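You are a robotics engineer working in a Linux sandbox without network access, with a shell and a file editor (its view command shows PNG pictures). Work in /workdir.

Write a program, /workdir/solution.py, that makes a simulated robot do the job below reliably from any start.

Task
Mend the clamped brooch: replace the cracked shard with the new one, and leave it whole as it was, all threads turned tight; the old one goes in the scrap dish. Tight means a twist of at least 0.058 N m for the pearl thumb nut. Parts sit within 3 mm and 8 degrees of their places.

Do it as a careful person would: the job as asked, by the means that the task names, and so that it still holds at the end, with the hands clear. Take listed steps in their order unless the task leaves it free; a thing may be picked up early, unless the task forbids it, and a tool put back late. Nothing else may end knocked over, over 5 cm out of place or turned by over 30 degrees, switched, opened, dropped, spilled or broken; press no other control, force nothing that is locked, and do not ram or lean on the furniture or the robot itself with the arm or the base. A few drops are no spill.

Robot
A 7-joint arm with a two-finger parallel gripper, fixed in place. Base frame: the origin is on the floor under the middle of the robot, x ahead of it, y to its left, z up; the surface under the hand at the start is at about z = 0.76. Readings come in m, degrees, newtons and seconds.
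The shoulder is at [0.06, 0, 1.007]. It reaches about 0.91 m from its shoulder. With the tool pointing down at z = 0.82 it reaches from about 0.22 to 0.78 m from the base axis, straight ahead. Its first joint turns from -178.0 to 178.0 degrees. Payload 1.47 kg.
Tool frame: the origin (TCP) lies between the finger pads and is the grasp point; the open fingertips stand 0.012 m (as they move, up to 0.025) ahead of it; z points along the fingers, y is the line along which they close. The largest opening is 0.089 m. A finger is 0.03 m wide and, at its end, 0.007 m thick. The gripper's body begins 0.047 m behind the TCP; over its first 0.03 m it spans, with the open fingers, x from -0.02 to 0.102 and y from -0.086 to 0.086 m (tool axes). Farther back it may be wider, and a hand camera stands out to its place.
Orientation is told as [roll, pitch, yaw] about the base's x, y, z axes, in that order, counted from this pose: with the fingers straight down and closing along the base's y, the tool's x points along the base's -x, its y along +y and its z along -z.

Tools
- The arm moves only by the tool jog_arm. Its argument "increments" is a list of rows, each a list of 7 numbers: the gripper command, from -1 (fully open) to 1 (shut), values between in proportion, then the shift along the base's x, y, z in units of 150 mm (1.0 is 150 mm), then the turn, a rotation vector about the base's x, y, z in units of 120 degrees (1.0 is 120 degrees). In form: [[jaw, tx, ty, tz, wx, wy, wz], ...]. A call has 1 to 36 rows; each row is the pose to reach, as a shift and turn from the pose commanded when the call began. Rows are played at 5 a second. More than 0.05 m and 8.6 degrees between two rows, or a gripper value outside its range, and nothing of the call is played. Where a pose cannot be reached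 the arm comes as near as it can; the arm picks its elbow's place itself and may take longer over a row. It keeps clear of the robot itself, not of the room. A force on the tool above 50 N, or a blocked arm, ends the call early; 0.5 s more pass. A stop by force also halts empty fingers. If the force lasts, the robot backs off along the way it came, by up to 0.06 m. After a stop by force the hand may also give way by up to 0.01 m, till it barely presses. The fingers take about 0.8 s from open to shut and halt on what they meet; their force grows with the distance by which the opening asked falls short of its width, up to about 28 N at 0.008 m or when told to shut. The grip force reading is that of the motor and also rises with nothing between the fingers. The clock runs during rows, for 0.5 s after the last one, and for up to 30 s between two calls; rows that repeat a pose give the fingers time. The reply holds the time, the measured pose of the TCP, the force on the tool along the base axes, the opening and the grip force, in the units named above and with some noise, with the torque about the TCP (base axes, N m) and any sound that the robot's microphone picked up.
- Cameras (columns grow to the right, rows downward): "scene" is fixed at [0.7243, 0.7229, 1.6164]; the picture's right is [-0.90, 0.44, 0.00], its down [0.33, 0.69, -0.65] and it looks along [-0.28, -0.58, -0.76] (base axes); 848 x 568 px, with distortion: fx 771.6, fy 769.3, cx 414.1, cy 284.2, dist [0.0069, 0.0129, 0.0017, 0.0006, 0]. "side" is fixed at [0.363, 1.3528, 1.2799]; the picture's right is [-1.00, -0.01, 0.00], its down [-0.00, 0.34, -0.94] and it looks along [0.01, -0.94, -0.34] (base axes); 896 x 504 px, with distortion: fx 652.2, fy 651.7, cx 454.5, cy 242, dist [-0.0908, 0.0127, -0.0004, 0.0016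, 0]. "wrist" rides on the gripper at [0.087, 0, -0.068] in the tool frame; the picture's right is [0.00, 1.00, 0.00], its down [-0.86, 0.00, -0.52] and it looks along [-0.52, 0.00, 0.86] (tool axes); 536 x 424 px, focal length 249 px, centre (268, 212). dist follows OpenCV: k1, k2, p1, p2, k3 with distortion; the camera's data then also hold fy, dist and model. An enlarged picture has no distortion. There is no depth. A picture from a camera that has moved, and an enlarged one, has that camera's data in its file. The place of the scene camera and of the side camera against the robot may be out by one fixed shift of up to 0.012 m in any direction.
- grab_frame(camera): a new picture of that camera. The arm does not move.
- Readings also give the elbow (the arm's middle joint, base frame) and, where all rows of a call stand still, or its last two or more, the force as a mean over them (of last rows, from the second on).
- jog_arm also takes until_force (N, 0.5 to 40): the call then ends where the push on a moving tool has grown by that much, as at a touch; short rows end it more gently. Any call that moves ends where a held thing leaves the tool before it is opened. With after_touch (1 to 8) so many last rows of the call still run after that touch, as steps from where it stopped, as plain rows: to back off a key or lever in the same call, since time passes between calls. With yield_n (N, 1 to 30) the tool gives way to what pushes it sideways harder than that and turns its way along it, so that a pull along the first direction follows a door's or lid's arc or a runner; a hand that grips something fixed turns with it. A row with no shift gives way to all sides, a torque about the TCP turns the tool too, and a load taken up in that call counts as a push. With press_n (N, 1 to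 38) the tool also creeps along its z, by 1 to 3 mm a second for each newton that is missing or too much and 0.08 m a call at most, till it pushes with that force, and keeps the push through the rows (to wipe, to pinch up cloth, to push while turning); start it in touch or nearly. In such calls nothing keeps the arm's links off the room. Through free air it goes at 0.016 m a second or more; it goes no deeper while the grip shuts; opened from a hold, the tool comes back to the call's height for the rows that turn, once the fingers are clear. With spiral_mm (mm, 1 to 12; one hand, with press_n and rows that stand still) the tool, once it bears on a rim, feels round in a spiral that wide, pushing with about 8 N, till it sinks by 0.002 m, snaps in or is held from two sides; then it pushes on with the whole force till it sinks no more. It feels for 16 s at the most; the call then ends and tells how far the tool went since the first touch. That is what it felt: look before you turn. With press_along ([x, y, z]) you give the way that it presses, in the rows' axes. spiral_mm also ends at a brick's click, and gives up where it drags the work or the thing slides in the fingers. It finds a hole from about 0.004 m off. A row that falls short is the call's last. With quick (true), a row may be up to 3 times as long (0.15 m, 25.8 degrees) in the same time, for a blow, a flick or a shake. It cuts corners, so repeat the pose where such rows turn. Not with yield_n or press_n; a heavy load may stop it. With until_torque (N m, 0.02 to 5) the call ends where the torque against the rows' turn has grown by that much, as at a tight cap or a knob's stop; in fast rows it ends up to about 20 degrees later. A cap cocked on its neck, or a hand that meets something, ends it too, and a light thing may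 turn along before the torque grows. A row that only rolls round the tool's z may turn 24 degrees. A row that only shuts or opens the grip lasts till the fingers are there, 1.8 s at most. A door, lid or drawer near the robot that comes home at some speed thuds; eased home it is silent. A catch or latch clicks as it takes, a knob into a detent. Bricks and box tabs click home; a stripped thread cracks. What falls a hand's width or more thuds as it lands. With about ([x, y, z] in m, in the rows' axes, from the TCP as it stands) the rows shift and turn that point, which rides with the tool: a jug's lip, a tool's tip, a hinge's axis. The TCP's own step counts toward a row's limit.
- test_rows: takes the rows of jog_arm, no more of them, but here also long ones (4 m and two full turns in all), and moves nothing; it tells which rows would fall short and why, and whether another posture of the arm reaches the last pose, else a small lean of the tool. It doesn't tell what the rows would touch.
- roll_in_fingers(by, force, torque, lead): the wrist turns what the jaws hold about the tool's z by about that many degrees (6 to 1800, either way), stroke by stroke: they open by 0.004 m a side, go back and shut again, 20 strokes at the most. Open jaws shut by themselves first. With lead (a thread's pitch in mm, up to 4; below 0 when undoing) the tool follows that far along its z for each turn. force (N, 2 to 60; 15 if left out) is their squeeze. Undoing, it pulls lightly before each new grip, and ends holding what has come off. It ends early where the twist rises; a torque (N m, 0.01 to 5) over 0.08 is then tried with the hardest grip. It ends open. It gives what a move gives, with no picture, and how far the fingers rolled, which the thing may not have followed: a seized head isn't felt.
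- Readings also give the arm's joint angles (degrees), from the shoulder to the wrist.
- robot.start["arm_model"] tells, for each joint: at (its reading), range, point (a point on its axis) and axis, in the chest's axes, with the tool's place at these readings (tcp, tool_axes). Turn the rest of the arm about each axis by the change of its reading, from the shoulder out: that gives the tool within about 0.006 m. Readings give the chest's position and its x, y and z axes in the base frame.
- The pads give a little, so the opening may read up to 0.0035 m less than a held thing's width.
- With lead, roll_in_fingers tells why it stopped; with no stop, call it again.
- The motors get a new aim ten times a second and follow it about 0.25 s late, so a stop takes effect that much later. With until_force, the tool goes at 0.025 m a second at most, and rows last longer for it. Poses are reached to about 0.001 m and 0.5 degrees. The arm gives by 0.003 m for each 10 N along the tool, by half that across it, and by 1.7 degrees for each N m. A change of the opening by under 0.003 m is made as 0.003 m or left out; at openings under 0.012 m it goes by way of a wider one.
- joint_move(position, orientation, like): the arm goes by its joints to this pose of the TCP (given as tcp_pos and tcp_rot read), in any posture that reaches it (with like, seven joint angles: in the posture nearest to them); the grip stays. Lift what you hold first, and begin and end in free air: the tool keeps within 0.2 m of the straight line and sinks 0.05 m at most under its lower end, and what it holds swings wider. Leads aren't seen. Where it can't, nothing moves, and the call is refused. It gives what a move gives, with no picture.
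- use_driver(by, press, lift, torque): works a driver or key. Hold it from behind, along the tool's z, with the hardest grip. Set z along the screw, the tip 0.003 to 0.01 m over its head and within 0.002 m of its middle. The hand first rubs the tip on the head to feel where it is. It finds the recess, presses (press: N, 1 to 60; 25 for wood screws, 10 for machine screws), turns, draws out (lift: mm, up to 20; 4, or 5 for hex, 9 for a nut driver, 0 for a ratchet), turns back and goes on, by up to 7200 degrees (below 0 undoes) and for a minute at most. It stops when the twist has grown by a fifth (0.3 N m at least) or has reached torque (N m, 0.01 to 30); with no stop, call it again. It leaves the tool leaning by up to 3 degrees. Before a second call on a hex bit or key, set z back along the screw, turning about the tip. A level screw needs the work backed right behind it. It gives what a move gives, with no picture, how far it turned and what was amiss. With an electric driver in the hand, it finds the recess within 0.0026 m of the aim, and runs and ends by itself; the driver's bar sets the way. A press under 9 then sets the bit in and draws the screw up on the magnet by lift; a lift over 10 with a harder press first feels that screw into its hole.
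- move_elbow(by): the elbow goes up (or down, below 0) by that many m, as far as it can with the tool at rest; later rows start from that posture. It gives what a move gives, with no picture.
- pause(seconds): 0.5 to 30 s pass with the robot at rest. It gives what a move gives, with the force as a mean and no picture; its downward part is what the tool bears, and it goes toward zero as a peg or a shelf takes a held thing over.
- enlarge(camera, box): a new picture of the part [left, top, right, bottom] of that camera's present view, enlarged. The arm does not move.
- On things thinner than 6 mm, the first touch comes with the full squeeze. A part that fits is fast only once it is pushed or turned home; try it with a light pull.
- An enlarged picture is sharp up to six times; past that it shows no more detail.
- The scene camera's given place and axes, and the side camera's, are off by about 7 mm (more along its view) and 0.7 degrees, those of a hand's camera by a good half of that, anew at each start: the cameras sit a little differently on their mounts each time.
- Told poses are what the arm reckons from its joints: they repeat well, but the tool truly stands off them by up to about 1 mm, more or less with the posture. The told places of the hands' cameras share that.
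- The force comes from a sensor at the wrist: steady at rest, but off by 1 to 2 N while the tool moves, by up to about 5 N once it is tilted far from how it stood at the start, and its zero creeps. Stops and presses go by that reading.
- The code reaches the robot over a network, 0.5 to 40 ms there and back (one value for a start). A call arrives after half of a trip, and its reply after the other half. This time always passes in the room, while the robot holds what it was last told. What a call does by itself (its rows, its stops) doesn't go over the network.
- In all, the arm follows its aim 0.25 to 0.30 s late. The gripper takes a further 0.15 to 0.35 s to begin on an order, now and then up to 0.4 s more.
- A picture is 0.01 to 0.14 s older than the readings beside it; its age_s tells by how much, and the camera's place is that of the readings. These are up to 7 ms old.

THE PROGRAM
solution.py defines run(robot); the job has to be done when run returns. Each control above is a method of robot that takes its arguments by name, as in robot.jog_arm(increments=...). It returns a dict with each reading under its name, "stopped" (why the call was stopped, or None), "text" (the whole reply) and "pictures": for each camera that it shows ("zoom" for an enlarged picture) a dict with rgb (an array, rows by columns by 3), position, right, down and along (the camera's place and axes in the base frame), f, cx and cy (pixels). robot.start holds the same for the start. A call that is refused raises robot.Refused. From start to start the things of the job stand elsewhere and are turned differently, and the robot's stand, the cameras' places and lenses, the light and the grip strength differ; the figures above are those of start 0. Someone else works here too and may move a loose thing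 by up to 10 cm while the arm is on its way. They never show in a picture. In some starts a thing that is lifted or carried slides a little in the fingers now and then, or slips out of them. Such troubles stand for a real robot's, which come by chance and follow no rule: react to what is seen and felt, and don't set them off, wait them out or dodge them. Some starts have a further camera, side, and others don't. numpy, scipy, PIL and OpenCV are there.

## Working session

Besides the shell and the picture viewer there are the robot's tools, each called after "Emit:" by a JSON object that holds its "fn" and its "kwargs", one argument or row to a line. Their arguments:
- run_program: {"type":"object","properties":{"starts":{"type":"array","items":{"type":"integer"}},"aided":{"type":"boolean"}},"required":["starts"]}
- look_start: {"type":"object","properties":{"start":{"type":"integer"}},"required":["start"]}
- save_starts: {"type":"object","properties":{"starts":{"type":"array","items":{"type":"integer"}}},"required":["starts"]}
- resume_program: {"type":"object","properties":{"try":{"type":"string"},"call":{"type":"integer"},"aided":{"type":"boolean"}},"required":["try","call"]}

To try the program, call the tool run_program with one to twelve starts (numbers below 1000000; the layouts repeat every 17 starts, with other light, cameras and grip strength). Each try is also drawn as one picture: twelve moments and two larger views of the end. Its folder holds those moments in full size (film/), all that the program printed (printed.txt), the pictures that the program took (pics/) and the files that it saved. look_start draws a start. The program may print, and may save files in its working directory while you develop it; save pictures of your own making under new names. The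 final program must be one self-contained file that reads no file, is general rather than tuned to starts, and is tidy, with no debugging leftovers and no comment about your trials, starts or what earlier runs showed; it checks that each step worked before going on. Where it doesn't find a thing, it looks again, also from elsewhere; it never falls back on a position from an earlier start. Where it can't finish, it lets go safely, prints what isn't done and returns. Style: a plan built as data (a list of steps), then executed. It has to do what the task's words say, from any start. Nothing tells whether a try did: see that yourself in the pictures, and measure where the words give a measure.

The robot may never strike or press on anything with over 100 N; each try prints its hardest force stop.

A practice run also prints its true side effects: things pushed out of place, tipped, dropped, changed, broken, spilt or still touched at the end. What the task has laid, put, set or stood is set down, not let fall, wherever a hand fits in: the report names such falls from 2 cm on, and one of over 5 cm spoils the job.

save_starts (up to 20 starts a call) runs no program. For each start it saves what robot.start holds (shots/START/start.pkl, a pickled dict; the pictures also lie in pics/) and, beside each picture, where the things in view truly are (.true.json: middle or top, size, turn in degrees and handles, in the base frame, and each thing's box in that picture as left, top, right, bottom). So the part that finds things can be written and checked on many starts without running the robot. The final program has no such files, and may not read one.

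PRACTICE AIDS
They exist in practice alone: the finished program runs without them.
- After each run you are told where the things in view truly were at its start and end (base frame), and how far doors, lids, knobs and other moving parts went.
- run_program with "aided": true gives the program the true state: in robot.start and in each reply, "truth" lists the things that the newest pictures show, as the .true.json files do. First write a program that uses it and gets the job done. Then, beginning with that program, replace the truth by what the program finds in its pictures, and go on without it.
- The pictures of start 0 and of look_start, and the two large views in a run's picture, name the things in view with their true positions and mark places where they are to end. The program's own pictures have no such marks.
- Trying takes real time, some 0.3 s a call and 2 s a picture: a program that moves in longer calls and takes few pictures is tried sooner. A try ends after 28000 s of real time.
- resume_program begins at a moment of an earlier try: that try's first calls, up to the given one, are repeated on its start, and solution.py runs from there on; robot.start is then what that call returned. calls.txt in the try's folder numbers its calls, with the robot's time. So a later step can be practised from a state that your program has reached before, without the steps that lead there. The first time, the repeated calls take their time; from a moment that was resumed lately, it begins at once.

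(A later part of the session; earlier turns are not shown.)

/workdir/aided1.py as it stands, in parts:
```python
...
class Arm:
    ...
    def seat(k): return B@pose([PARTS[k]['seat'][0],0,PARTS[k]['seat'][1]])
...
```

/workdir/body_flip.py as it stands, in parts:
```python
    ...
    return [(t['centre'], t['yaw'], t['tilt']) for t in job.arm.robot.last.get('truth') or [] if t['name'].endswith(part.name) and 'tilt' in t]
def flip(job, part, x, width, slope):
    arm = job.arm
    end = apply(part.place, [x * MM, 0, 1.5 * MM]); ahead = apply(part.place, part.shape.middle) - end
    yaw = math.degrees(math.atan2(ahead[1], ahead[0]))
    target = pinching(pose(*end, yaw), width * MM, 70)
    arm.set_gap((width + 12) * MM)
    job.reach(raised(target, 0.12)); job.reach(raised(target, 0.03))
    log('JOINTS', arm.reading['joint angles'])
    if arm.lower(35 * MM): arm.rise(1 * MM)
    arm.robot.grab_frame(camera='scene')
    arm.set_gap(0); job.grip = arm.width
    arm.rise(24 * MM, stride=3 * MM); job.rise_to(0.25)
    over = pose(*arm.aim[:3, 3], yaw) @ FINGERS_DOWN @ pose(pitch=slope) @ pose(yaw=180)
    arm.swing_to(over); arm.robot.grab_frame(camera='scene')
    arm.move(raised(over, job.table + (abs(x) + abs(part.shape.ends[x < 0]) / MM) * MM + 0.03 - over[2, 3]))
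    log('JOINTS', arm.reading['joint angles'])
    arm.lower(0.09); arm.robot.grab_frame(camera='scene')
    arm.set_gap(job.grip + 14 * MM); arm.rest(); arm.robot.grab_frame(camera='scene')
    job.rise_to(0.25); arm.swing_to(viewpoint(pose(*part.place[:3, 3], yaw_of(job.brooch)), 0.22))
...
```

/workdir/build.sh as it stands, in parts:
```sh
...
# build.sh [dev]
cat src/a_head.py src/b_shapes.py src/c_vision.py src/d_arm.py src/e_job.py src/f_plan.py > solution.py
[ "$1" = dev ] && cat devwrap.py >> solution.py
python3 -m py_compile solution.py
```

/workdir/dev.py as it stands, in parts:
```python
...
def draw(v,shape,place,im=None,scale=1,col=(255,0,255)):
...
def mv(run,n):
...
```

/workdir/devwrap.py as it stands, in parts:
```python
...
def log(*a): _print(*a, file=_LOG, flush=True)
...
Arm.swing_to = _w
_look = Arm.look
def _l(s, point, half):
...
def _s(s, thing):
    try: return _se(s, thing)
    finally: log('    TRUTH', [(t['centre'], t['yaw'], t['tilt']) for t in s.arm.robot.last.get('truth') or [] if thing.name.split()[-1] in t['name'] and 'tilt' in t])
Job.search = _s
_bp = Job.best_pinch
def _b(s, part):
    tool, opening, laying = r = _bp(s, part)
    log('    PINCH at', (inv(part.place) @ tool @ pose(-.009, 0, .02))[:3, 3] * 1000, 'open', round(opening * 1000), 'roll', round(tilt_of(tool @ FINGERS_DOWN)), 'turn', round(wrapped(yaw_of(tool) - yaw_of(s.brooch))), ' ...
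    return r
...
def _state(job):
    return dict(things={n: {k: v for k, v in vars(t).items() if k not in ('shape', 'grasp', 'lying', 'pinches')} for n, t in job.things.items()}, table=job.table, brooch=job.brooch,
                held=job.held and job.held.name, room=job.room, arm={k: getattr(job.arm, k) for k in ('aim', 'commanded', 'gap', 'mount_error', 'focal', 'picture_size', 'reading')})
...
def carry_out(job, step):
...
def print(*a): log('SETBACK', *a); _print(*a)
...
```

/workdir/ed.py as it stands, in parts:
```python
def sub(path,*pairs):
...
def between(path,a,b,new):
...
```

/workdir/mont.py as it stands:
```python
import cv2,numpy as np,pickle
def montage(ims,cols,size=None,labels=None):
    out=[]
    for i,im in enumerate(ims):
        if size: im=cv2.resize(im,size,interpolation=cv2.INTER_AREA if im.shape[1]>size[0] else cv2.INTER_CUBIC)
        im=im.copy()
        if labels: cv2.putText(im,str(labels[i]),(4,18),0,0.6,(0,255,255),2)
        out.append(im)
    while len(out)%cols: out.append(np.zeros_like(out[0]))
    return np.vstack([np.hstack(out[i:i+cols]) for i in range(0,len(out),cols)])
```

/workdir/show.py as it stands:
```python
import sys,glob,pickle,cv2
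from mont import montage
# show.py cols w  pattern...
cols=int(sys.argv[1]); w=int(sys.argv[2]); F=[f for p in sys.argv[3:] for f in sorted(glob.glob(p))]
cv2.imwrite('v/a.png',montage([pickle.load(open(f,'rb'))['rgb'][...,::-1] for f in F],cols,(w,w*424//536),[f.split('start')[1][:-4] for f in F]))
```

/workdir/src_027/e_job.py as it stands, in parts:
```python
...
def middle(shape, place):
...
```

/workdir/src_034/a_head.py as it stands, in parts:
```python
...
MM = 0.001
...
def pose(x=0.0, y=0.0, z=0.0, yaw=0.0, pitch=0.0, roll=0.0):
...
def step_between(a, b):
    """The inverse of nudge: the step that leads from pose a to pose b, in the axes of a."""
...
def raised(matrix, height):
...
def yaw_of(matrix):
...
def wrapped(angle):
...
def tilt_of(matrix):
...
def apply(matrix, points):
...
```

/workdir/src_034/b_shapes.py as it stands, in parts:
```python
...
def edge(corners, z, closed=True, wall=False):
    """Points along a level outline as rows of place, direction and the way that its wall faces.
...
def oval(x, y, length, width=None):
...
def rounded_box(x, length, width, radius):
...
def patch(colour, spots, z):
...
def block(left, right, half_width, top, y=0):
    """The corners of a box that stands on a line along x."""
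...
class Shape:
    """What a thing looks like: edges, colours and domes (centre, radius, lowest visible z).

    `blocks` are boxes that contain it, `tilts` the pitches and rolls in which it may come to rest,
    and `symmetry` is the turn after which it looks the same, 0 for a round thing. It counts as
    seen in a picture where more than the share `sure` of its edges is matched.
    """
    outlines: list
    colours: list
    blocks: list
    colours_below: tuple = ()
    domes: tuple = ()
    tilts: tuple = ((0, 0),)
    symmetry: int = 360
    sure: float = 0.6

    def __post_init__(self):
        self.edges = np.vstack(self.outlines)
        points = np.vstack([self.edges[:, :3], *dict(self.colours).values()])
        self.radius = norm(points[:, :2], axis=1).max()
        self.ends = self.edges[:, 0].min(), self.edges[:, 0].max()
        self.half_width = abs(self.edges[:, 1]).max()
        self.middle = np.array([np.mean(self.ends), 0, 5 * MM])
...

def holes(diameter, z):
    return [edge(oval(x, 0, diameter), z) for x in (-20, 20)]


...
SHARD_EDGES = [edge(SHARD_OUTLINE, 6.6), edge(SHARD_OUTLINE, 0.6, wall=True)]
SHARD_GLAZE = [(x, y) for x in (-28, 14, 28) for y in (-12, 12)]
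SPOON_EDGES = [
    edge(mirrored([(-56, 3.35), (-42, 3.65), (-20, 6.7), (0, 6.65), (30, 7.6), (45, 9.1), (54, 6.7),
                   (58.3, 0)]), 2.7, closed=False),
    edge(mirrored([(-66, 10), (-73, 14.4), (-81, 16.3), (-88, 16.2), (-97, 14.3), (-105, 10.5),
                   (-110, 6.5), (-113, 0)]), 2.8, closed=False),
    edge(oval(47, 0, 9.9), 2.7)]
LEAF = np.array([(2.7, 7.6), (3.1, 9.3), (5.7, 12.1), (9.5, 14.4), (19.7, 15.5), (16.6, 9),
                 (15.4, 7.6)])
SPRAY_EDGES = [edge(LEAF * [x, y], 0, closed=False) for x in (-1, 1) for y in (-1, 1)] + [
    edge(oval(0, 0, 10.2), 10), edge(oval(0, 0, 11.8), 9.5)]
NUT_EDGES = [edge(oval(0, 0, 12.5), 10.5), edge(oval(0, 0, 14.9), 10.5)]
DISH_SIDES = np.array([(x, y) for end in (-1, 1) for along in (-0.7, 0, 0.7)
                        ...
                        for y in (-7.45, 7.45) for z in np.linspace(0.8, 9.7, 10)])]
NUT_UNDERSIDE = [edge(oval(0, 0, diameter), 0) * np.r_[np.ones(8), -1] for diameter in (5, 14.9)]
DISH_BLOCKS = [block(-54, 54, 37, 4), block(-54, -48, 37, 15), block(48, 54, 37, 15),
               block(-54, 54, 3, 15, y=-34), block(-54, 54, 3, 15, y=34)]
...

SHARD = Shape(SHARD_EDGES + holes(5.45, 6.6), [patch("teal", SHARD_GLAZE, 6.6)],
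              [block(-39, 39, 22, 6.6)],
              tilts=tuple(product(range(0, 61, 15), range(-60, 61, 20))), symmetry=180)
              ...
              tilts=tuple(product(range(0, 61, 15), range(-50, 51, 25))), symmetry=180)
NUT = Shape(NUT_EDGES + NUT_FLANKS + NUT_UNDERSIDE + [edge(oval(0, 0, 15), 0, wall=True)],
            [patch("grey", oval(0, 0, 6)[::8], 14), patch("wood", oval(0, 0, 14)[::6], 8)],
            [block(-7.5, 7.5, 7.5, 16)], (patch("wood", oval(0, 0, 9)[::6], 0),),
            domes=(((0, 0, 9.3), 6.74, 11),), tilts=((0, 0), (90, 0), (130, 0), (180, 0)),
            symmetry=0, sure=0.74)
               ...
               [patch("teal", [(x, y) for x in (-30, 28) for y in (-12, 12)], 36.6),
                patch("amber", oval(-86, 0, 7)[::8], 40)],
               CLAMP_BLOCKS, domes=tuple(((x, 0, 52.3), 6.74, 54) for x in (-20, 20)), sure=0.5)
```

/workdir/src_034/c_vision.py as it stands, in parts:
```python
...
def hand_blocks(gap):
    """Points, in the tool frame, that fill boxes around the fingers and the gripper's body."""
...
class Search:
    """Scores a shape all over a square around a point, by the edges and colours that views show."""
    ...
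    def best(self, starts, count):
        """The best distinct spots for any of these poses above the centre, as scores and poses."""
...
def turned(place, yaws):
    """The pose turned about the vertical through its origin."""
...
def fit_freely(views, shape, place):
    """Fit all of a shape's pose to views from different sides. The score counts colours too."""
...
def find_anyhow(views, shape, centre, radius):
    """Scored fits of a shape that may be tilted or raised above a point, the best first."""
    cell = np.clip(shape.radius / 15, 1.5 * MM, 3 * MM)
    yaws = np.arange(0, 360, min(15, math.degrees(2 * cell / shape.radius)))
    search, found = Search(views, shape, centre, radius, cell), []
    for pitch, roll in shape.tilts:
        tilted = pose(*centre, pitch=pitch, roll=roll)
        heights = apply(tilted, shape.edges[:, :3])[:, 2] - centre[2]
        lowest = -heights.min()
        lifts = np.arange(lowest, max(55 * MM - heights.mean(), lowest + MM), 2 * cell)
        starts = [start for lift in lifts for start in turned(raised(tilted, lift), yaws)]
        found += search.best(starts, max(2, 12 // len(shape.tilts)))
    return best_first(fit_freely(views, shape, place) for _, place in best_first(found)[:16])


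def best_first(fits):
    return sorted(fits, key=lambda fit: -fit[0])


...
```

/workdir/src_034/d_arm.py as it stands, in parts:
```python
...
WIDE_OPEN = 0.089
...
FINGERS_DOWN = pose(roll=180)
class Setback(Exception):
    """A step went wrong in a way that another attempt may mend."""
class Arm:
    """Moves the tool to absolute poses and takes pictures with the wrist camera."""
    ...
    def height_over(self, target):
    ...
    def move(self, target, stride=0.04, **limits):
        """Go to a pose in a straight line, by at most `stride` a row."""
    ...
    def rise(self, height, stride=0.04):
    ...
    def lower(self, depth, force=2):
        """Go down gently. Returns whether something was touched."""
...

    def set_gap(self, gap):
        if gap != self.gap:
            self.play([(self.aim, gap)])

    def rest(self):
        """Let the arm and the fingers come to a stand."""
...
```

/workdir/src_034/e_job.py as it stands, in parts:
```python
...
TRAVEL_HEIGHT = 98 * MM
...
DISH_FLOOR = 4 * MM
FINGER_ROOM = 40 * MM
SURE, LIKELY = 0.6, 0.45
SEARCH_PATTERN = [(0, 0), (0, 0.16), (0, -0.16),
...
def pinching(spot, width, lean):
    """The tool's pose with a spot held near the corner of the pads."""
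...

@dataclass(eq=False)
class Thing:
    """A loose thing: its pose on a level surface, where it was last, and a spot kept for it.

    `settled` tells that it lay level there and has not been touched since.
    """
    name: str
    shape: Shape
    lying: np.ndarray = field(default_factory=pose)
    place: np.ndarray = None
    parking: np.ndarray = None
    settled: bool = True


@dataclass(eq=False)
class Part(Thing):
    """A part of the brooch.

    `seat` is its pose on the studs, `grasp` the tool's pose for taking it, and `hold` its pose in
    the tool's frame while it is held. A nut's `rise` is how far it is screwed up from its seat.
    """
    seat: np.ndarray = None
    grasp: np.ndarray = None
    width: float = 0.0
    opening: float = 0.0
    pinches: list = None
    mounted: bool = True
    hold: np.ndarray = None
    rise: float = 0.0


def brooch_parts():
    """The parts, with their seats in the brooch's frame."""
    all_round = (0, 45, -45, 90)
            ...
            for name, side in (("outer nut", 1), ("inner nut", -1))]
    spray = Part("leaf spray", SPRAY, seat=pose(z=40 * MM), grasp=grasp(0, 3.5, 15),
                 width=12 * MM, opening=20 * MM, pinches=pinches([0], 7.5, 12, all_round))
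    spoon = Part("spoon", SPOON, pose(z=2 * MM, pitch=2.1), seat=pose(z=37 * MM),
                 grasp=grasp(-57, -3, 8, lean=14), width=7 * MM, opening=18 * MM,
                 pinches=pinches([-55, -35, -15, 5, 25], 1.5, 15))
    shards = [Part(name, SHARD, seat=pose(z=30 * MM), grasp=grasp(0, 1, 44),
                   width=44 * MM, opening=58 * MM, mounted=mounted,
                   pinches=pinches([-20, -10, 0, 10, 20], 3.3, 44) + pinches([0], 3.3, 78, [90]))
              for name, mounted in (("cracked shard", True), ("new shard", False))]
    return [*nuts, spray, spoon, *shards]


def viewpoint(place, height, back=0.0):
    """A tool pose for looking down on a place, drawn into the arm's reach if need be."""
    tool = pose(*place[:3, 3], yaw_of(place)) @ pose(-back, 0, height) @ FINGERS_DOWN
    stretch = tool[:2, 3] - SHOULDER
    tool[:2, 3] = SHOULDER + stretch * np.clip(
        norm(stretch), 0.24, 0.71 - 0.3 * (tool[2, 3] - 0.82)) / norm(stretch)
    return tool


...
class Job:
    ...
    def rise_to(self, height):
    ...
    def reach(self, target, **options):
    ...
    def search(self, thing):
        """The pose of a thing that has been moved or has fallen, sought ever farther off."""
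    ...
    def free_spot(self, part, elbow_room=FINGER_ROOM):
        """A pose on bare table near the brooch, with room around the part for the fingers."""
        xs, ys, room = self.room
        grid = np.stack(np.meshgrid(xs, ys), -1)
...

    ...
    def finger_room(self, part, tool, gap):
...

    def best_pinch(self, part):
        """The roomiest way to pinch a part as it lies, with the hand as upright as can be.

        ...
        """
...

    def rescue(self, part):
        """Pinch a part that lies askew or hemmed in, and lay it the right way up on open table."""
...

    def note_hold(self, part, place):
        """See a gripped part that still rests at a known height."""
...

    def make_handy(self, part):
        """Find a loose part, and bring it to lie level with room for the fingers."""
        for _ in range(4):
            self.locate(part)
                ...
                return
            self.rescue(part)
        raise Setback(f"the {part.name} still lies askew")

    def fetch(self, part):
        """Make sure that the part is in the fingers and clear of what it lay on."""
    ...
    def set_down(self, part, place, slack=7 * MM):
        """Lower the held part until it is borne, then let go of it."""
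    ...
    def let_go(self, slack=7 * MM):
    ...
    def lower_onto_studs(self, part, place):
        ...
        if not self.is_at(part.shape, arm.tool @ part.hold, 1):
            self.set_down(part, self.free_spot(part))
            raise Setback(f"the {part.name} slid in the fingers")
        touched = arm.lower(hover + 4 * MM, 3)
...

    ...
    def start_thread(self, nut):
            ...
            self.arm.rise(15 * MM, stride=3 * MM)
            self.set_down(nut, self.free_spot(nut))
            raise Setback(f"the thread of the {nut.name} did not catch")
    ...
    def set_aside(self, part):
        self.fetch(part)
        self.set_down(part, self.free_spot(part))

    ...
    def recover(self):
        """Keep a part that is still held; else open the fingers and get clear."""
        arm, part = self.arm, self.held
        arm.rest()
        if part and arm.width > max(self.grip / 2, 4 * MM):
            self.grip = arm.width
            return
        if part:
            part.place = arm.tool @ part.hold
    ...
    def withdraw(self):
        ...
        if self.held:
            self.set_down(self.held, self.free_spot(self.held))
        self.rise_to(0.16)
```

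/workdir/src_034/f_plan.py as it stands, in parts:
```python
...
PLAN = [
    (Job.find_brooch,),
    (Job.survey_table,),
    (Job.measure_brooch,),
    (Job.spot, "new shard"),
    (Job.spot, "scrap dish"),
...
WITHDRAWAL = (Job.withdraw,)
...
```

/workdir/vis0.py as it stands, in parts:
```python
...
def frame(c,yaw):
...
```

Emit:
{"fn": "resume_program", "kwargs": {
  "try": "034_start501",
  "call": 179,
  "aided": true
}}

```text
start 501: the program ran to its end; ended at 467 s after 45 calls; force stops 0; side effects: none; picture: runs/037_start501/film.png
truly, at the start (base frame, m): new shard middle [0.363, 0.296, 0.774], turned -71.0 degrees; jewelled spoon middle [0.45, 0.385, 0.798], turned -90.0 degrees; leaf spray middle [0.45, 0.413, 0.806], turned -90.0 degrees; pearl thumb nut middle [0.45, 0.433, 0.811], turned -90.0 degrees; pearl thumb nut middle [0.45, 0.393, 0.811], turned -90.0 degrees; cracked shard middle [0.45, 0.413, 0.793], turned -90.0 degrees; scrap dish top [0.338, 0.494, 0.764], turned -87.0 degrees; shard rest middle [0.363, 0.296, 0.765], turned -75.0 degrees; scrap dish middle [0.338, 0.494, 0.768], turned -87.0 degrees; wood blank middle [0.55, 0.26, 0.763], turned -94.0 degrees
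truly, at the end (base frame, m): new shard middle [0.363, 0.296, 0.774], turned -71.0 degrees; jewelled spoon middle [0.451, 0.126, 0.764], turned -90.0 degrees; leaf spray middle [0.375, 0.23, 0.767], turned -86.0 degrees; pearl thumb nut middle [0.531, 0.36, 0.768], turned -55.0 degrees; pearl thumb nut middle [0.307, 0.209, 0.768], turned -55.0 degrees; cracked shard middle [0.338, 0.494, 0.767], turned -88.0 degrees; scrap dish top [0.338, 0.494, 0.764], turned -87.0 degrees; shard rest middle [0.363, 0.296, 0.765], turned -75.0 degrees; wood blank middle [0.55, 0.26, 0.763], turned -94.0 degrees; wood blank middle [0.55, 0.15, 0.763], turned -87.0 degrees; scrap dish middle [0.338, 0.494, 0.768], turned -87.0 degrees; sponge middle [0.65, 0.17, 0.776]; polishing cloth middle [0.61, 0.49, 0.761], its own corners [[0.532, 0.553, 0.761], [0.546, 0.415, 0.761], [0.684, 0.431, 0.761], [0.668, 0.568, 0.761]], 96% lying open; glue brush middle [0.735, 0.23, 0.765], turned -82.0 degrees
truly, parts that move: cement box flap turns from 0 (shut) to 150 (open) degrees: -0 at the start, -0 to -0 on the way, -0 at the end
```

```bash
cd /workdir && grep "TRUE\|JOINTS\|LOOK\|^W" runs/037_start501/log.txt | tr '\n' ';'; python3 show.py 3 480 runs/037_start501/00[678].pkl runs/035_start501/01[012].pkl
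```

```text
  LOOK 1 call 2;  LOOK 2 call 7;  LOOK 3 call 9;  LOOK 4 call 19;W 0.012;JOINTS [-8.0, -19.3, -21.5, 147.3, 51.3, 93.8, 46.2];  LOOK 5 call 36;  LOOK 6 call 38;  LOOK 7 call 40;  LOOK 8 call 42;TRUE leaf spray [([0.375, 0.23, 0.767], -86.0, 149)];  LOOK 9 call 44;
```

View /workdir/v/a.png

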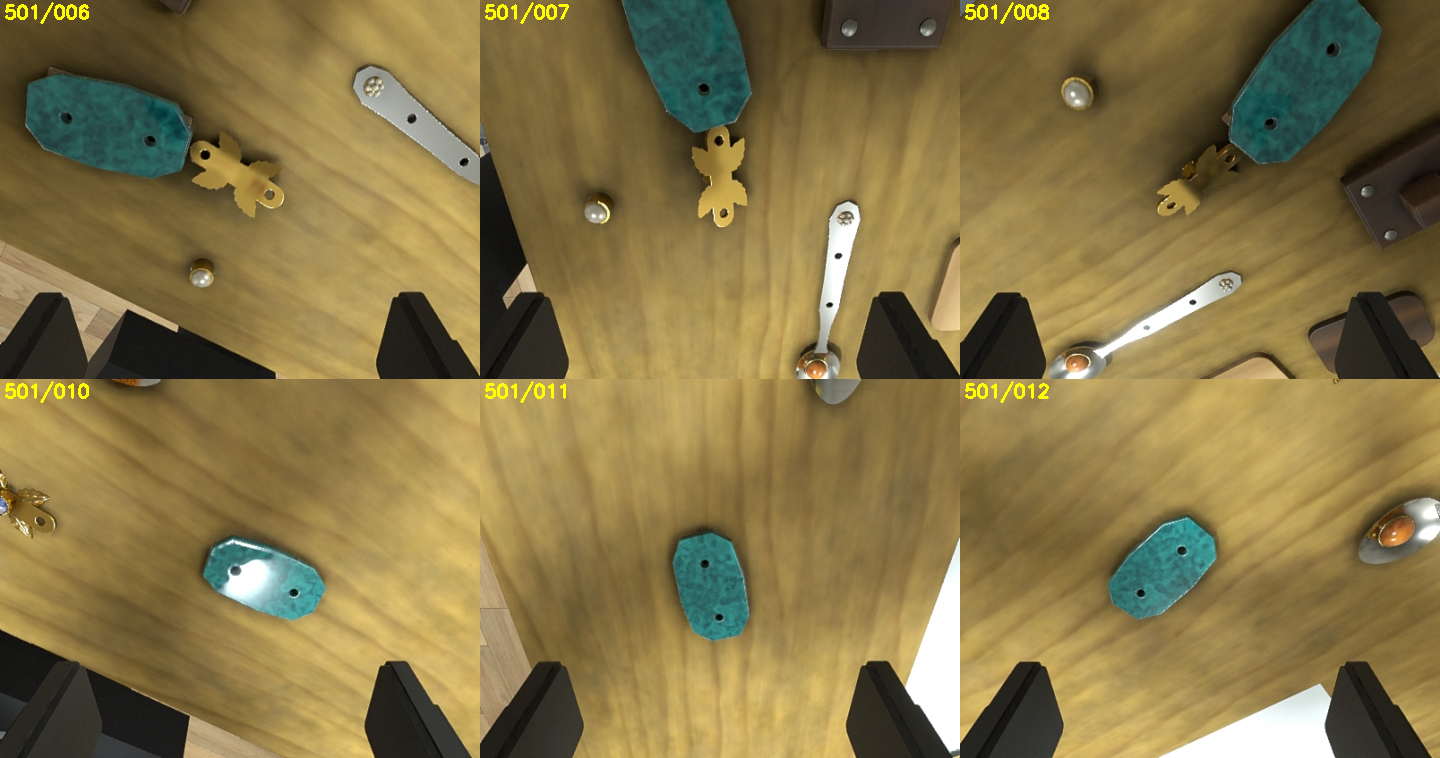

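```bash
cd /workdir && export OMP_NUM_THREADS=1 OPENBLAS_NUM_THREADS=1
python3 - <<'E'
from ed import *
sub('src/b_shapes.py',
'''    `blocks` are boxes that contain it, `tilts` the pitches and rolls in which it may come to rest,
    and `symmetry` is the turn after which it looks the same, 0 for a round thing. It counts as
    seen in a picture where more than the share `sure` of its edges is matched.
''','''    `blocks` are boxes that contain it, `tilts` the pitches and rolls in which it may come to rest
    with each of its `sides` up, and `symmetry` is the turn after which it looks the same, 0 for a
    round thing. It counts as seen where more than the share `sure` of its edges is matched.
''',
'''    symmetry: int = 360
''','''    sides: tuple = (0,)
    symmetry: int = 360
''',
'''def holes(diameter, z):''','''def underside(rows):
    """The same outlines on the thing's underside, where they are seen from below."""
    return [edges * [1, 1, 0, 1, 1, 1, 1, 1, -1] for edges in rows]


def holes(diameter, z):''',
'''NUT_UNDERSIDE = [edge(oval(0, 0, diameter), 0) * np.r_[np.ones(8), -1] for diameter in (5, 14.9)]
''','''NUT_UNDERSIDE = underside([edge(oval(0, 0, diameter), 0) for diameter in (5, 14.9)])
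''')
between('src/b_shapes.py','SHARD = Shape(','NUT = Shape(','''SHARD = Shape(SHARD_EDGES + holes(5.45, 6.6) + underside(SHARD_EDGES[:1] + holes(5.45, 0)),
              [patch("teal", SHARD_GLAZE, 6.6)],
              [block(-39, 39, 22, 6.6)], (patch("teal", SHARD_GLAZE, 0),),
              tilts=tuple(product(range(0, 61, 15), range(-60, 61, 20))),
              sides=(0, 180), symmetry=180)
SPOON = Shape(SPOON_EDGES + holes(4.85, 2.7) + underside(SPOON_EDGES[:2] + holes(4.85, 0)),
              [patch("amber", SPOON_STONE, 3), patch("grey", SPOON_HANDLE, 2.7)],
              [block(-66, 58, 9, 3), block(-113, -66, 16, 8)],
              (patch("grey", SPOON_STONE, 0), patch("grey", SPOON_HANDLE, 0)),
              tilts=tuple(product(range(-24, 25, 6), (-35, 0, 35))), sides=(0, 180))
SPRAY = Shape(SPRAY_EDGES + SPRAY_BAR + underside(SPRAY_EDGES[:4] + SPRAY_BAR),
              [patch("blue", SPRAY_STONE, 11.5)],
              [block(-28.5, 28.5, 15.5, 2.2), block(-6, 6, 6, 12.5)],
              (patch("wood", SPRAY_STONE, 0),),
              tilts=tuple(product(range(0, 61, 15), range(-50, 51, 25))),
              sides=(0, 180), symmetry=180)
''')
sub('src/b_shapes.py','''LEAF = np.array(''','''SPOON_STONE, SPOON_HANDLE = oval(-86, 0, 7)[::8], [(x, 0) for x in (-50, -35, -8, 8, 32)]
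LEAF = np.array(''',
'''NUT_EDGES = [''','''SPRAY_BAR = [edge(rounded_box(0, 56.9, 13.1, 6.55), 2.2)] + holes(4.85, 2.2)
SPRAY_STONE = oval(0, 0, 5)[::8]
NUT_EDGES = [''',
'''patch("amber", oval(-86, 0, 7)[::8], 40)]''','''patch("amber", SPOON_STONE, 40)]''')
between('src/c_vision.py','    search, found = Search(views, shape, centre, radius, cell), []','def best_first','''    search, fits = Search(views, shape, centre, radius, cell), []
    for side in shape.sides:
        found = []
        for pitch, roll in shape.tilts:
            tilted = pose(*centre, pitch=pitch, roll=roll + side)
            heights = apply(tilted, shape.edges[:, :3])[:, 2] - centre[2]
            lowest = -heights.min()
            lifts = np.arange(lowest, max(55 * MM - heights.mean(), lowest + MM), 2 * cell)
            starts = [start for lift in lifts for start in turned(raised(tilted, lift), yaws)]
            found += search.best(starts, max(2, 12 // len(shape.tilts)))
        fits += [fit_freely(views, shape, place) for _, place in best_first(found)[:16]]
    return best_first(fits)


''')
E
cat > t22.py <<'E'
from dev import *
C=[('035_start501',10,SHARD,(.391,-.063)),('035_start501',16,SPOON,(.456,.1)),('037_start501',6,SPRAY,(.375,.23)),('035_start501',4,SPRAY,(.347,.087)),
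('034_start506',16,SPOON,(.335,.2)),('034_start506',19,SPOON,(.335,.2)),('034_start506',26,SPOON,(.415,.06))]
ims=[]
for run,n,sh,xy in C:
    V=[mv(run,n+i) for i in range(3)]; t=time.process_time()
    R=find_anyhow(V,sh,np.array([*xy,.76]),.1 if len(sys.argv)>1 else .03)
    up=[r for r in R if tilt_of(r[1])<90][:1]; dn=[r for r in R if tilt_of(r[1])>=90][:1]
    print(run,n,round(time.process_time()-t),'s',[(round(s,2),(p[:3,3]-[0,0,.76])*1000,Rotation.from_matrix(p[:3,:3]).as_euler('xyz',degrees=True).round()) for s,p in up+dn])
    if len(ims)<9: ims+=[draw(v,sh,R[0][1],scale=2) for v in V]
cv2.imwrite('v/a.png',montage([i[200:700,200:850] for i in ims],3,(520,400)))
E
python3 t22.py
```

```text
035_start501 10 8 s [(np.float64(0.61), array([390.62, -62.76,   1.15]), array([ -4.,   1., -79.])), (np.float64(0.81), array([390.96, -63.1 ,   6.88]), array([-180.,    1.,  -78.]))]
035_start501 16 15 s [(np.float64(0.62), array([455.78,  72.41,   3.14]), array([  7.,  -1., -91.])), (np.float64(0.79), array([455.46,  72.39,   5.78]), array([-173.,   -1.,  -91.]))]
037_start501 6 10 s [(np.float64(0.34), array([376.89, 230.55,  10.17]), array([-23.,  -7., -87.])), (np.float64(0.75), array([377.58, 230.81,  11.81]), array([-151.,    8.,   94.]))]
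035_start501 4 11 s [(np.float64(0.67), array([347.1 ,  86.79,   0.78]), array([-0., -1., 89.])), (np.float64(0.46), array([353.  ,  84.41,  19.71]), array([ 129.,   32., -103.]))]
034_start506 16 14 s [(np.float64(0.69), array([332.82, 218.76,   3.63]), array([-9., -2., 95.])), (np.float64(0.85), array([332.43, 218.61,   6.34]), array([172.,  -2.,  95.]))]
034_start506 19 14 s [(np.float64(0.62), array([332.68, 219.09,   3.28]), array([-5., -1., 95.])), (np.float64(0.78), array([332.43, 218.99,   6.01]), array([175.,  -1.,  95.]))]
034_start506 26 15 s [(np.float64(0.61), array([415.81,  83.59,   3.05]), array([-4., -1., 90.])), (np.float64(0.78), array([415.6 ,  83.54,   5.76]), array([175.,  -1.,  90.]))]
```

```bash
cd /workdir && export OMP_NUM_THREADS=1 OPENBLAS_NUM_THREADS=1 && python3 - <<'E'
from ed import *
sub('src/d_arm.py','''    def set_gap(self, gap):''','''    def roll_over(self):
        """Roll the hand by half a turn, the way that the wrist has room for."""
        way = -np.sign(self.reading["joint angles"][6]) or 1
        for _ in range(2):
            self.move(self.aim @ pose(yaw=90 * way))

    def set_gap(self, gap):''')
sub('src/e_job.py',
'''FINGER_ROOM = 40 * MM
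''','''FINGER_ROOM, HAND_ROOM = 40 * MM, 90 * MM
ROLLING_HEIGHT, SCOOPING_LEAN = 0.22, 65
''',
'''@dataclass(eq=False)
class Part(Thing):''','''@dataclass
class Upturned:
    """How a part rests face down, and how it is pinched there, in a level frame on the table.

    To be turned over it is taken by `width` with the fingertips at `scoop`, and put down with the
    rolled hand at `lean`, which keeps the camera off the table.
    """
    lying: np.ndarray
    pinches: list
    scoop: float
    width: float
    lean: float


@dataclass(eq=False)
class Part(Thing):''',
'''    pinches: list = None
    mounted''','''    pinches: list = None
    upturned: Upturned = None
    mounted''')
between('src/e_job.py','    spray = Part("leaf spray"','    return [*nuts','''    spray = Part("leaf spray", SPRAY, seat=pose(z=40 * MM), grasp=grasp(0, 3.5, 15),
                 width=12 * MM, opening=20 * MM, pinches=pinches([0], 7.5, 12, all_round),
                 upturned=Upturned(pose(z=12 * MM, yaw=90, roll=-150), pinches([0], 10, 57),
                                   scoop=5, width=57, lean=30))
    spoon = Part("spoon", SPOON, pose(z=2 * MM, pitch=2.1), seat=pose(z=37 * MM),
                 grasp=grasp(-57, -3, 8, lean=14), width=7 * MM, opening=18 * MM,
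                 pinches=pinches([-55, -35, -15, 5, 25], 1.5, 15),
                 upturned=Upturned(pose(-55 * MM, 0, 6 * MM, pitch=180),
                                   pinches([0, -20, -40, -60, -80], 4.5, 15),
                                   scoop=-98, width=18, lean=70))
    shard_pinches = pinches([-20, -10, 0, 10, 20], 3.3, 44) + pinches([0], 3.3, 78, [90])
    shards = [Part(name, SHARD, seat=pose(z=30 * MM), grasp=grasp(0, 1, 44),
                   width=44 * MM, opening=58 * MM, pinches=shard_pinches, mounted=mounted,
                   upturned=Upturned(pose(z=6.6 * MM, roll=180), shard_pinches,
                                     scoop=-18, width=42, lean=46))
              for name, mounted in (("cracked shard", True), ("new shard", False))]
''')
between('src/e_job.py','    def best_pinch(self, part):','    def note_hold(','''    def best_pinch(self, part, spots, lying):
        """The roomiest way to pinch a part as it lies, with the hand as upright as can be.

        The spots are given in a level frame in which the part is to be laid down as `lying`.
        Returns the tool's pose, the opening, and the tool's pose in that frame for laying it down.
        """
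        ways = []
        for (spot, width), flip in product(spots, range(0, 360, part.shape.symmetry or 180)):
            there = part.place @ pose(yaw=flip) @ inv(lying) @ spot
            lean = math.degrees(math.atan2(-there[2, 0], there[2, 2]))
            tool, opening = pinching(there, width, lean), min(width + 12 * MM, WIDE_OPEN)
            room = self.finger_room(part, tool @ pose(z=-4 * MM), opening)
            off_centre = abs(spot[0, 3] - part.shape.middle[0])
            turn = abs(wrapped(yaw_of(tool) - yaw_of(self.brooch)))
            merit = (min(room / MM, 5) - tilt_of(tool @ FINGERS_DOWN) / 6
                     - max(lean / 40, -lean / 12) - off_centre / (20 * MM) - turn / 200)
            ways.append((merit, (tool, opening, pinching(spot, width, np.clip(lean, -20, 60)))))
        return best_first(ways)[0][1]

    def pinch(self, part, start, target, opening):
        """Feel the way from one pose to another, take the part there, and lift it."""
        arm, part.settled = self.arm, False
        arm.set_gap(opening)
        self.reach(start)
        if arm.move(target, 1.2 * MM, until_force=2):
            if arm.height_over(target) > 6 * MM:
                raise Setback(f"the fingers met something above the {part.name}")
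            arm.rise(1 * MM)
        arm.set_gap(0)
        if arm.width < 4 * MM:
            raise Setback(f"the fingers missed the {part.name}")
        self.grip = arm.width
        arm.rise(24 * MM, stride=3 * MM)

    def move_out(self, part, spots, lying):
        """Lay a part that is askew or hemmed in on open table."""
        target, opening, laying = self.best_pinch(part, spots, lying)
        self.pinch(part, target @ pose(z=-30 * MM), target, opening)
        self.held, part.hold = part, inv(laying) @ lying
        spot = self.free_spot(part, HAND_ROOM)
        self.reach(raised(spot @ laying, 0.06), height=TRAVEL_HEIGHT + part.shape.radius / 2)
        self.set_down(part, spot @ lying)

    def turn_over(self, part):
        """Scoop up a part that lies face down, roll the hand over, and let the part tip upright."""
        arm, upturned = self.arm, part.upturned
        self.move_out(part, upturned.pinches, upturned.lying)
        spot = pose(*(part.place @ inv(upturned.lying))[:2, 3], self.table, yaw_of(self.brooch))
        target = spot @ grasp(upturned.scoop, -1, upturned.width + 12, SCOOPING_LEAN)
        self.pinch(part, raised(target, 30 * MM), target, (upturned.width + 12) * MM)
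        outline = np.vstack([apply(inv(target) @ part.place, part.shape.edges[:, :3]),
                             *hand_blocks(self.grip)[1:]])
        self.rise_to(ROLLING_HEIGHT)
        arm.move(arm.aim @ pose(pitch=upturned.lean - SCOOPING_LEAN))
        try:
            arm.roll_over()
            arm.rise(self.table + 20 * MM - apply(arm.aim, outline)[:, 2].min())
            arm.lower(40 * MM)
            self.let_go(14 * MM)
        finally:
            self.rise_to(ROLLING_HEIGHT)
            arm.roll_over()

''')
sub('src/e_job.py','''            self.rescue(part)
''','''            if part.upturned and tilt_of(part.place) > 90:
                self.turn_over(part)
            else:
                self.move_out(part, part.pinches, np.eye(4))
''')
sub('devwrap.py','''def _b(s, part):
    tool, opening, laying = r = _bp(s, part)''','''def _b(s, part, *a):
    tool, opening, laying = r = _bp(s, part, *a)''',
'''_look = Arm.look''','''_ro = Arm.roll_over
def _r(s): a = s.reading['joint angles']; _ro(s); log('   ROLL', a, s.reading['joint angles'], s.reading['elbow'])
Arm.roll_over = _r
_look = Arm.look''')
sub('summ.sh','PINCH\\|','PINCH\\|ROLL\\|')
E
grep -n "lying" src/e_job.py
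```

```text
45:    lying: np.ndarray = field(default_factory=pose)
58:    lying: np.ndarray
313:        return pose(*spots[merit.argmax()], self.table) @ heading @ part.lying
345:    def best_pinch(self, part, spots, lying):
348:        The spots are given in a level frame in which the part is to be laid down as `lying`.
353:            there = part.place @ pose(yaw=flip) @ inv(lying) @ spot
379:    def move_out(self, part, spots, lying):
381:        target, opening, laying = self.best_pinch(part, spots, lying)
383:        self.held, part.hold = part, inv(laying) @ lying
386:        self.set_down(part, spot @ lying)
391:        self.move_out(part, upturned.pinches, upturned.lying)
392:        spot = pose(*(part.place @ inv(upturned.lying))[:2, 3], self.table, yaw_of(self.brooch))
```

```bash
cd /workdir && export OMP_NUM_THREADS=1 OPENBLAS_NUM_THREADS=1 && python3 - <<'E'
from ed import *
between('src/e_job.py','@dataclass(eq=False)\nclass Thing:','def viewpoint(','''@dataclass
class Side:
    """How a part lies with one side up, and where it can be pinched, in a frame on the table."""
    pinches: list
    lying: np.ndarray = field(default_factory=pose)


@dataclass
class Underside(Side):
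    """A side from which a part has to be turned over.

    It is taken by `width` with the fingertips at `scoop`, and put down with the rolled hand at
    `lean`, which keeps the camera off the table.
    """
    scoop: float = 0
    width: float = 0
    lean: float = 0


@dataclass(eq=False)
class Thing:
    """A loose thing: where it was last, and a spot kept for it.

    `settled` tells that it lay level there and has not been touched since.
    """
    name: str
    shape: Shape
    place: np.ndarray = None
    parking: np.ndarray = None
    settled: bool = True


@dataclass(eq=False)
class Part(Thing):
    """A part of the brooch.

    `seat` is its pose on the studs, `grasp` the tool's pose for taking it, and `hold` its pose in
    the tool's frame while it is held. A nut's `rise` is how far it is screwed up from its seat.
    """
    seat: np.ndarray = None
    grasp: np.ndarray = None
    width: float = 0.0
    opening: float = 0.0
    face: Side = None
    back: Underside = None
    mounted: bool = True
    hold: np.ndarray = None
    rise: float = 0.0


def brooch_parts():
    """The parts, with their seats in the brooch's frame."""
    all_round = (0, 45, -45, 90)
    nuts = [Part(name, NUT, seat=pose(20 * side * MM, 0, 43 * MM), grasp=grasp(8 * side, 2.8, 15),
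                 width=14.7 * MM, opening=21.5 * MM, face=Side(pinches([0], 5.5, 15, all_round)))
            for name, side in (("outer nut", 1), ("inner nut", -1))]
    spray = Part("leaf spray", SPRAY, seat=pose(z=40 * MM), grasp=grasp(0, 3.5, 15),
                 width=12 * MM, opening=20 * MM, face=Side(pinches([0], 7.5, 12, all_round)),
                 back=Underside(pinches([0], 10, 57), pose(z=12 * MM, yaw=90, roll=-150),
                                scoop=5, width=57, lean=30))
    spoon = Part("spoon", SPOON, seat=pose(z=37 * MM), grasp=grasp(-57, -3, 8, lean=14),
                 width=7 * MM, opening=18 * MM,
                 face=Side(pinches(range(-55, 26, 20), 4, 15), pose(z=2 * MM, pitch=2.1)),
                 back=Underside(pinches(range(-80, 1, 20), 4.5, 15),
                                pose(-55 * MM, 0, 6 * MM, pitch=180), scoop=-98, width=18, lean=70))
    rim = pinches(range(-20, 21, 10), 3.3, 44) + pinches([0], 3.3, 78, [90])
    shards = [Part(name, SHARD, seat=pose(z=30 * MM), grasp=grasp(0, 1, 44),
                   width=44 * MM, opening=58 * MM, face=Side(rim), mounted=mounted,
                   back=Underside(rim, pose(z=6.6 * MM, roll=180), scoop=-18, width=42, lean=46))
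              for name, mounted in (("cracked shard", True), ("new shard", False))]
    return [*nuts, spray, spoon, *shards]


''')
between('src/e_job.py','    def best_pinch(self, part, spots','    def note_hold(','''    def best_pinch(self, part, side):
        """The roomiest way to pinch a part as it lies, with the hand as upright as can be.

        Returns the tool's pose, the opening, and the tool's pose for laying it down that side up.
        """
        ways = []
        for (spot, width), flip in product(side.pinches, range(0, 360, part.shape.symmetry or 180)):
            there = part.place @ pose(yaw=flip) @ inv(side.lying) @ spot
            lean = math.degrees(math.atan2(-there[2, 0], there[2, 2]))
            tool, opening = pinching(there, width, lean), min(width + 12 * MM, WIDE_OPEN)
            room = self.finger_room(part, tool @ pose(z=-4 * MM), opening)
            off_centre = abs(spot[0, 3] - part.shape.middle[0])
            turn = abs(wrapped(yaw_of(tool) - yaw_of(self.brooch)))
            merit = (min(room / MM, 5) - tilt_of(tool @ FINGERS_DOWN) / 6
                     - max(lean / 40, -lean / 12) - off_centre / (20 * MM) - turn / 200)
            ways.append((merit, (tool, opening, pinching(spot, width, np.clip(lean, -20, 60)))))
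        return best_first(ways)[0][1]

    def pinch(self, part, start, target, opening):
        """Feel the way from one pose to another, take the part there, and lift it."""
        arm, part.settled = self.arm, False
        arm.set_gap(opening)
        self.reach(start)
        if arm.move(target, 1.2 * MM, until_force=2):
            if arm.height_over(target) > 6 * MM:
                raise Setback(f"the fingers met something above the {part.name}")
            arm.rise(1 * MM)
        arm.set_gap(0)
        if arm.width < 4 * MM:
            raise Setback(f"the fingers missed the {part.name}")
        self.held, self.grip, part.hold = part, arm.width, inv(arm.tool) @ part.place
        arm.rise(24 * MM, stride=3 * MM)

    def move_out(self, part, side):
        """Lay a part that is askew or hemmed in on open table. Returns the spot."""
        target, opening, laying = self.best_pinch(part, side)
        self.pinch(part, target @ pose(z=-30 * MM), target, opening)
        part.hold = inv(laying) @ side.lying
        spot = self.free_spot(part, HAND_ROOM)
        self.reach(raised(spot @ laying, 0.06), height=TRAVEL_HEIGHT + part.shape.radius / 2)
        self.set_down(part, spot @ side.lying)
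        return spot

    def turn_over(self, part):
        """Scoop up a part that lies face down, roll the hand over, and let the part tip upright."""
        arm, back = self.arm, part.back
        target = self.move_out(part, back) @ grasp(back.scoop, -1, back.width + 12, SCOOPING_LEAN)
        self.pinch(part, raised(target, 30 * MM), target, (back.width + 12) * MM)
        outline = np.vstack([apply(part.hold, part.shape.edges[:, :3]), *hand_blocks(self.grip)])
        self.rise_to(ROLLING_HEIGHT)
        arm.move(arm.aim @ pose(pitch=back.lean - SCOOPING_LEAN))
        try:
            arm.roll_over()
            arm.rise(self.table + 20 * MM - apply(arm.aim, outline)[:, 2].min())
            arm.lower(40 * MM)
            self.let_go(14 * MM)
        finally:
            self.rise_to(ROLLING_HEIGHT)
            arm.roll_over()

''')
sub('src/e_job.py','''            if part.upturned and tilt_of(part.place) > 90:
                self.turn_over(part)
            else:
                self.move_out(part, part.pinches, np.eye(4))
''','''            if part.back and tilt_of(part.place) > 90:
                self.turn_over(part)
            else:
                self.move_out(part, part.face)
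''',
'''self.table) @ heading @ part.lying''','''self.table) @ heading''',
'''"""A pose on bare table near the brooch,''','''"""A level pose on bare table near the brooch,''',
'''            self.set_down(part, self.free_spot(part))
            raise Setback(f"the {part.name} slid in''','''            self.set_aside(part)
            raise Setback(f"the {part.name} slid in''',
'''            self.set_down(part, self.free_spot(part))
            raise Setback(f"the {part.name} did not go''','''            self.set_aside(part)
            raise Setback(f"the {part.name} did not go''',
'''            self.set_down(nut, self.free_spot(nut))''','''            self.set_aside(nut)''',
'''        self.fetch(part)
        self.set_down(part, self.free_spot(part))''','''        self.fetch(part)
        self.set_down(part, self.free_spot(part) @ part.face.lying)''',
'''            self.set_down(self.held, self.free_spot(self.held))''','''            self.set_aside(self.held)''',
'''        """Keep a part that is still held; else open the fingers and get clear."""
        arm, part = self.arm, self.held
        arm.rest()
        if part and arm.width > max(self.grip / 2, 4 * MM):
            self.grip = arm.width
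            return
''','''        """Keep a part that is still well held. Else lower what is gripped, let go and get clear."""
        arm, part = self.arm, self.held
        arm.rest()
        usual_hold = part and norm(step_between(part.grasp, inv(part.hold))) < 10
        if usual_hold and arm.width > max(self.grip / 2, 4 * MM):
            self.grip = arm.width
            return
        if arm.gap == 0 and arm.width > 1 * MM:
            arm.lower(arm.aim[2, 3] - self.table)
''',
'''        """Find a loose part, and bring it to lie level with room for the fingers."""
        for _ in range(4):''','''        """Find a loose part, and bring it to lie level, face up, with room for the fingers."""
        for _ in range(4):''')
sub('devwrap.py',"('shape', 'grasp', 'lying', 'pinches')","('shape', 'grasp', 'face', 'back')",
"'tilt' in t])\nJob.search","'tilt' in t])\nJob.search")
E
awk 'length>100{print FILENAME": "FNR": "length": "$0}' src/*.py
python3 - <<'E'
s=open('/workdir/body_flip.py').read()
s=s[:s.index('def flip(')]+'''
def upturn(job, part):
    """practice only: makes a part lie face down"""
    arm = job.arm
    job.fetch(part); spot = job.free_spot(part, 0.09)
    if part.shape is SPOON: spot = spot @ pose(-0.055, yaw=180)
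    job.set_down(part, spot @ part.face.lying)
    if part.shape is SPRAY: target, w, lean = pinching(spot @ pose(4 * MM, 0, 11 * MM), 12 * MM, 65), 12, 70
    elif part.shape is SPOON: target, w, lean = spot @ pose(yaw=180) @ grasp(-43, -1, 30, 65), 18, 70
    else: target, w, lean = spot @ grasp(-18, -1, 54, 65), 42, 46
    job.pinch(part, raised(target, .03), target, (w + 12) * MM); job.rise_to(0.22)
    arm.move(arm.aim @ pose(pitch=lean - 65)); arm.roll_over()
    arm.rise(job.table + {SPRAY: 0.095, SPOON: 0.12, SHARD: 0.08}[part.shape] - arm.aim[2, 3]); arm.lower(0.012 if part.shape is SPRAY else 0.04); job.let_go(14 * MM)
    job.rise_to(0.22); arm.roll_over()
def body(job, robot):
    for step in PLAN[11:14]:
        part = job.things[step[1]]
        upturn(job, part); log('UPTURNED', part.name)
        carry_out(job, step)
    carry_out(job, WITHDRAWAL)
'''
open('/workdir/body_flip3.py','w').write(s)
E
./build.sh dev; python3 smoke.py | cut -c1-150; python3 harness.py 034_start501 11 body_flip3.py
```

```text
set aside outer nut: the outer nut is not squarely between the fingers
set aside outer nut: the outer nut is nowhere to be seen
Not done: set aside outer nut, set aside inner nut, set aside leaf spray, set aside spoon, scrap cracked shard, mount new shard, mount spoon, mount le
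calls 81 looks 32
resume 034_start501 call 179
```

Emit:
{"fn": "resume_program", "kwargs": {
  "try": "034_start501",
  "call": 179,
  "aided": true
}}

```text
start 501: the program ran to its end; ended at 1225 s after 358 calls; force stops 0; side effects: none; picture: runs/038_start501/film.png
truly, at the start (base frame, m): new shard middle [0.363, 0.296, 0.774], turned -71.0 degrees; jewelled spoon middle [0.45, 0.385, 0.798], turned -90.0 degrees; leaf spray middle [0.45, 0.413, 0.806], turned -90.0 degrees; pearl thumb nut middle [0.45, 0.433, 0.811], turned -90.0 degrees; pearl thumb nut middle [0.45, 0.393, 0.811], turned -90.0 degrees; cracked shard middle [0.45, 0.413, 0.793], turned -90.0 degrees; scrap dish top [0.338, 0.494, 0.764], turned -87.0 degrees; shard rest middle [0.363, 0.296, 0.765], turned -75.0 degrees; scrap dish middle [0.338, 0.494, 0.768], turned -87.0 degrees; wood blank middle [0.55, 0.26, 0.763], turned -94.0 degrees
truly, at the end (base frame, m): new shard middle [0.451, 0.412, 0.793], turned -90.0 degrees; jewelled spoon middle [0.451, 0.386, 0.798], turned -90.0 degrees; leaf spray middle [0.451, 0.413, 0.806], turned -90.0 degrees; pearl thumb nut middle [0.531, 0.36, 0.768], turned -55.0 degrees; pearl thumb nut middle [0.307, 0.209, 0.768], turned -55.0 degrees; cracked shard middle [0.338, 0.494, 0.767], turned -88.0 degrees; scrap dish top [0.338, 0.494, 0.764], turned -87.0 degrees; shard rest middle [0.363, 0.296, 0.765], turned -75.0 degrees; scrap dish middle [0.338, 0.494, 0.768], turned -87.0 degrees; wood blank middle [0.55, 0.26, 0.763], turned -94.0 degrees; polishing cloth middle [0.61, 0.49, 0.761], its own corners [[0.532, 0.553, 0.761], [0.546, 0.415, 0.761], [0.684, 0.431, 0.761], [0.668, 0.568, 0.761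]], 96% lying open; wood blank middle [0.55, 0.15, 0.763], turned -87.0 degrees; sponge middle [0.65, 0.17, 0.776]; pliers middle [0.748, 0.468, 0.768], turned -85.0 degrees; glue brush middle [0.735, 0.23, 0.765], turned -82.0 degrees; dial middle [0.85, 0.52, 0.808], turned to 0.0 degrees (shut 0.0, open 355.0)
truly, parts that move: cement box flap turns from 0 (shut) to 150 (open) degrees: -0 at the start, -0 to -0 on the way, -0 at the end; dial turns from 0 (shut) to 355 (open) degrees: 0 at the start, 0 to 0 on the way, 0 at the end
```

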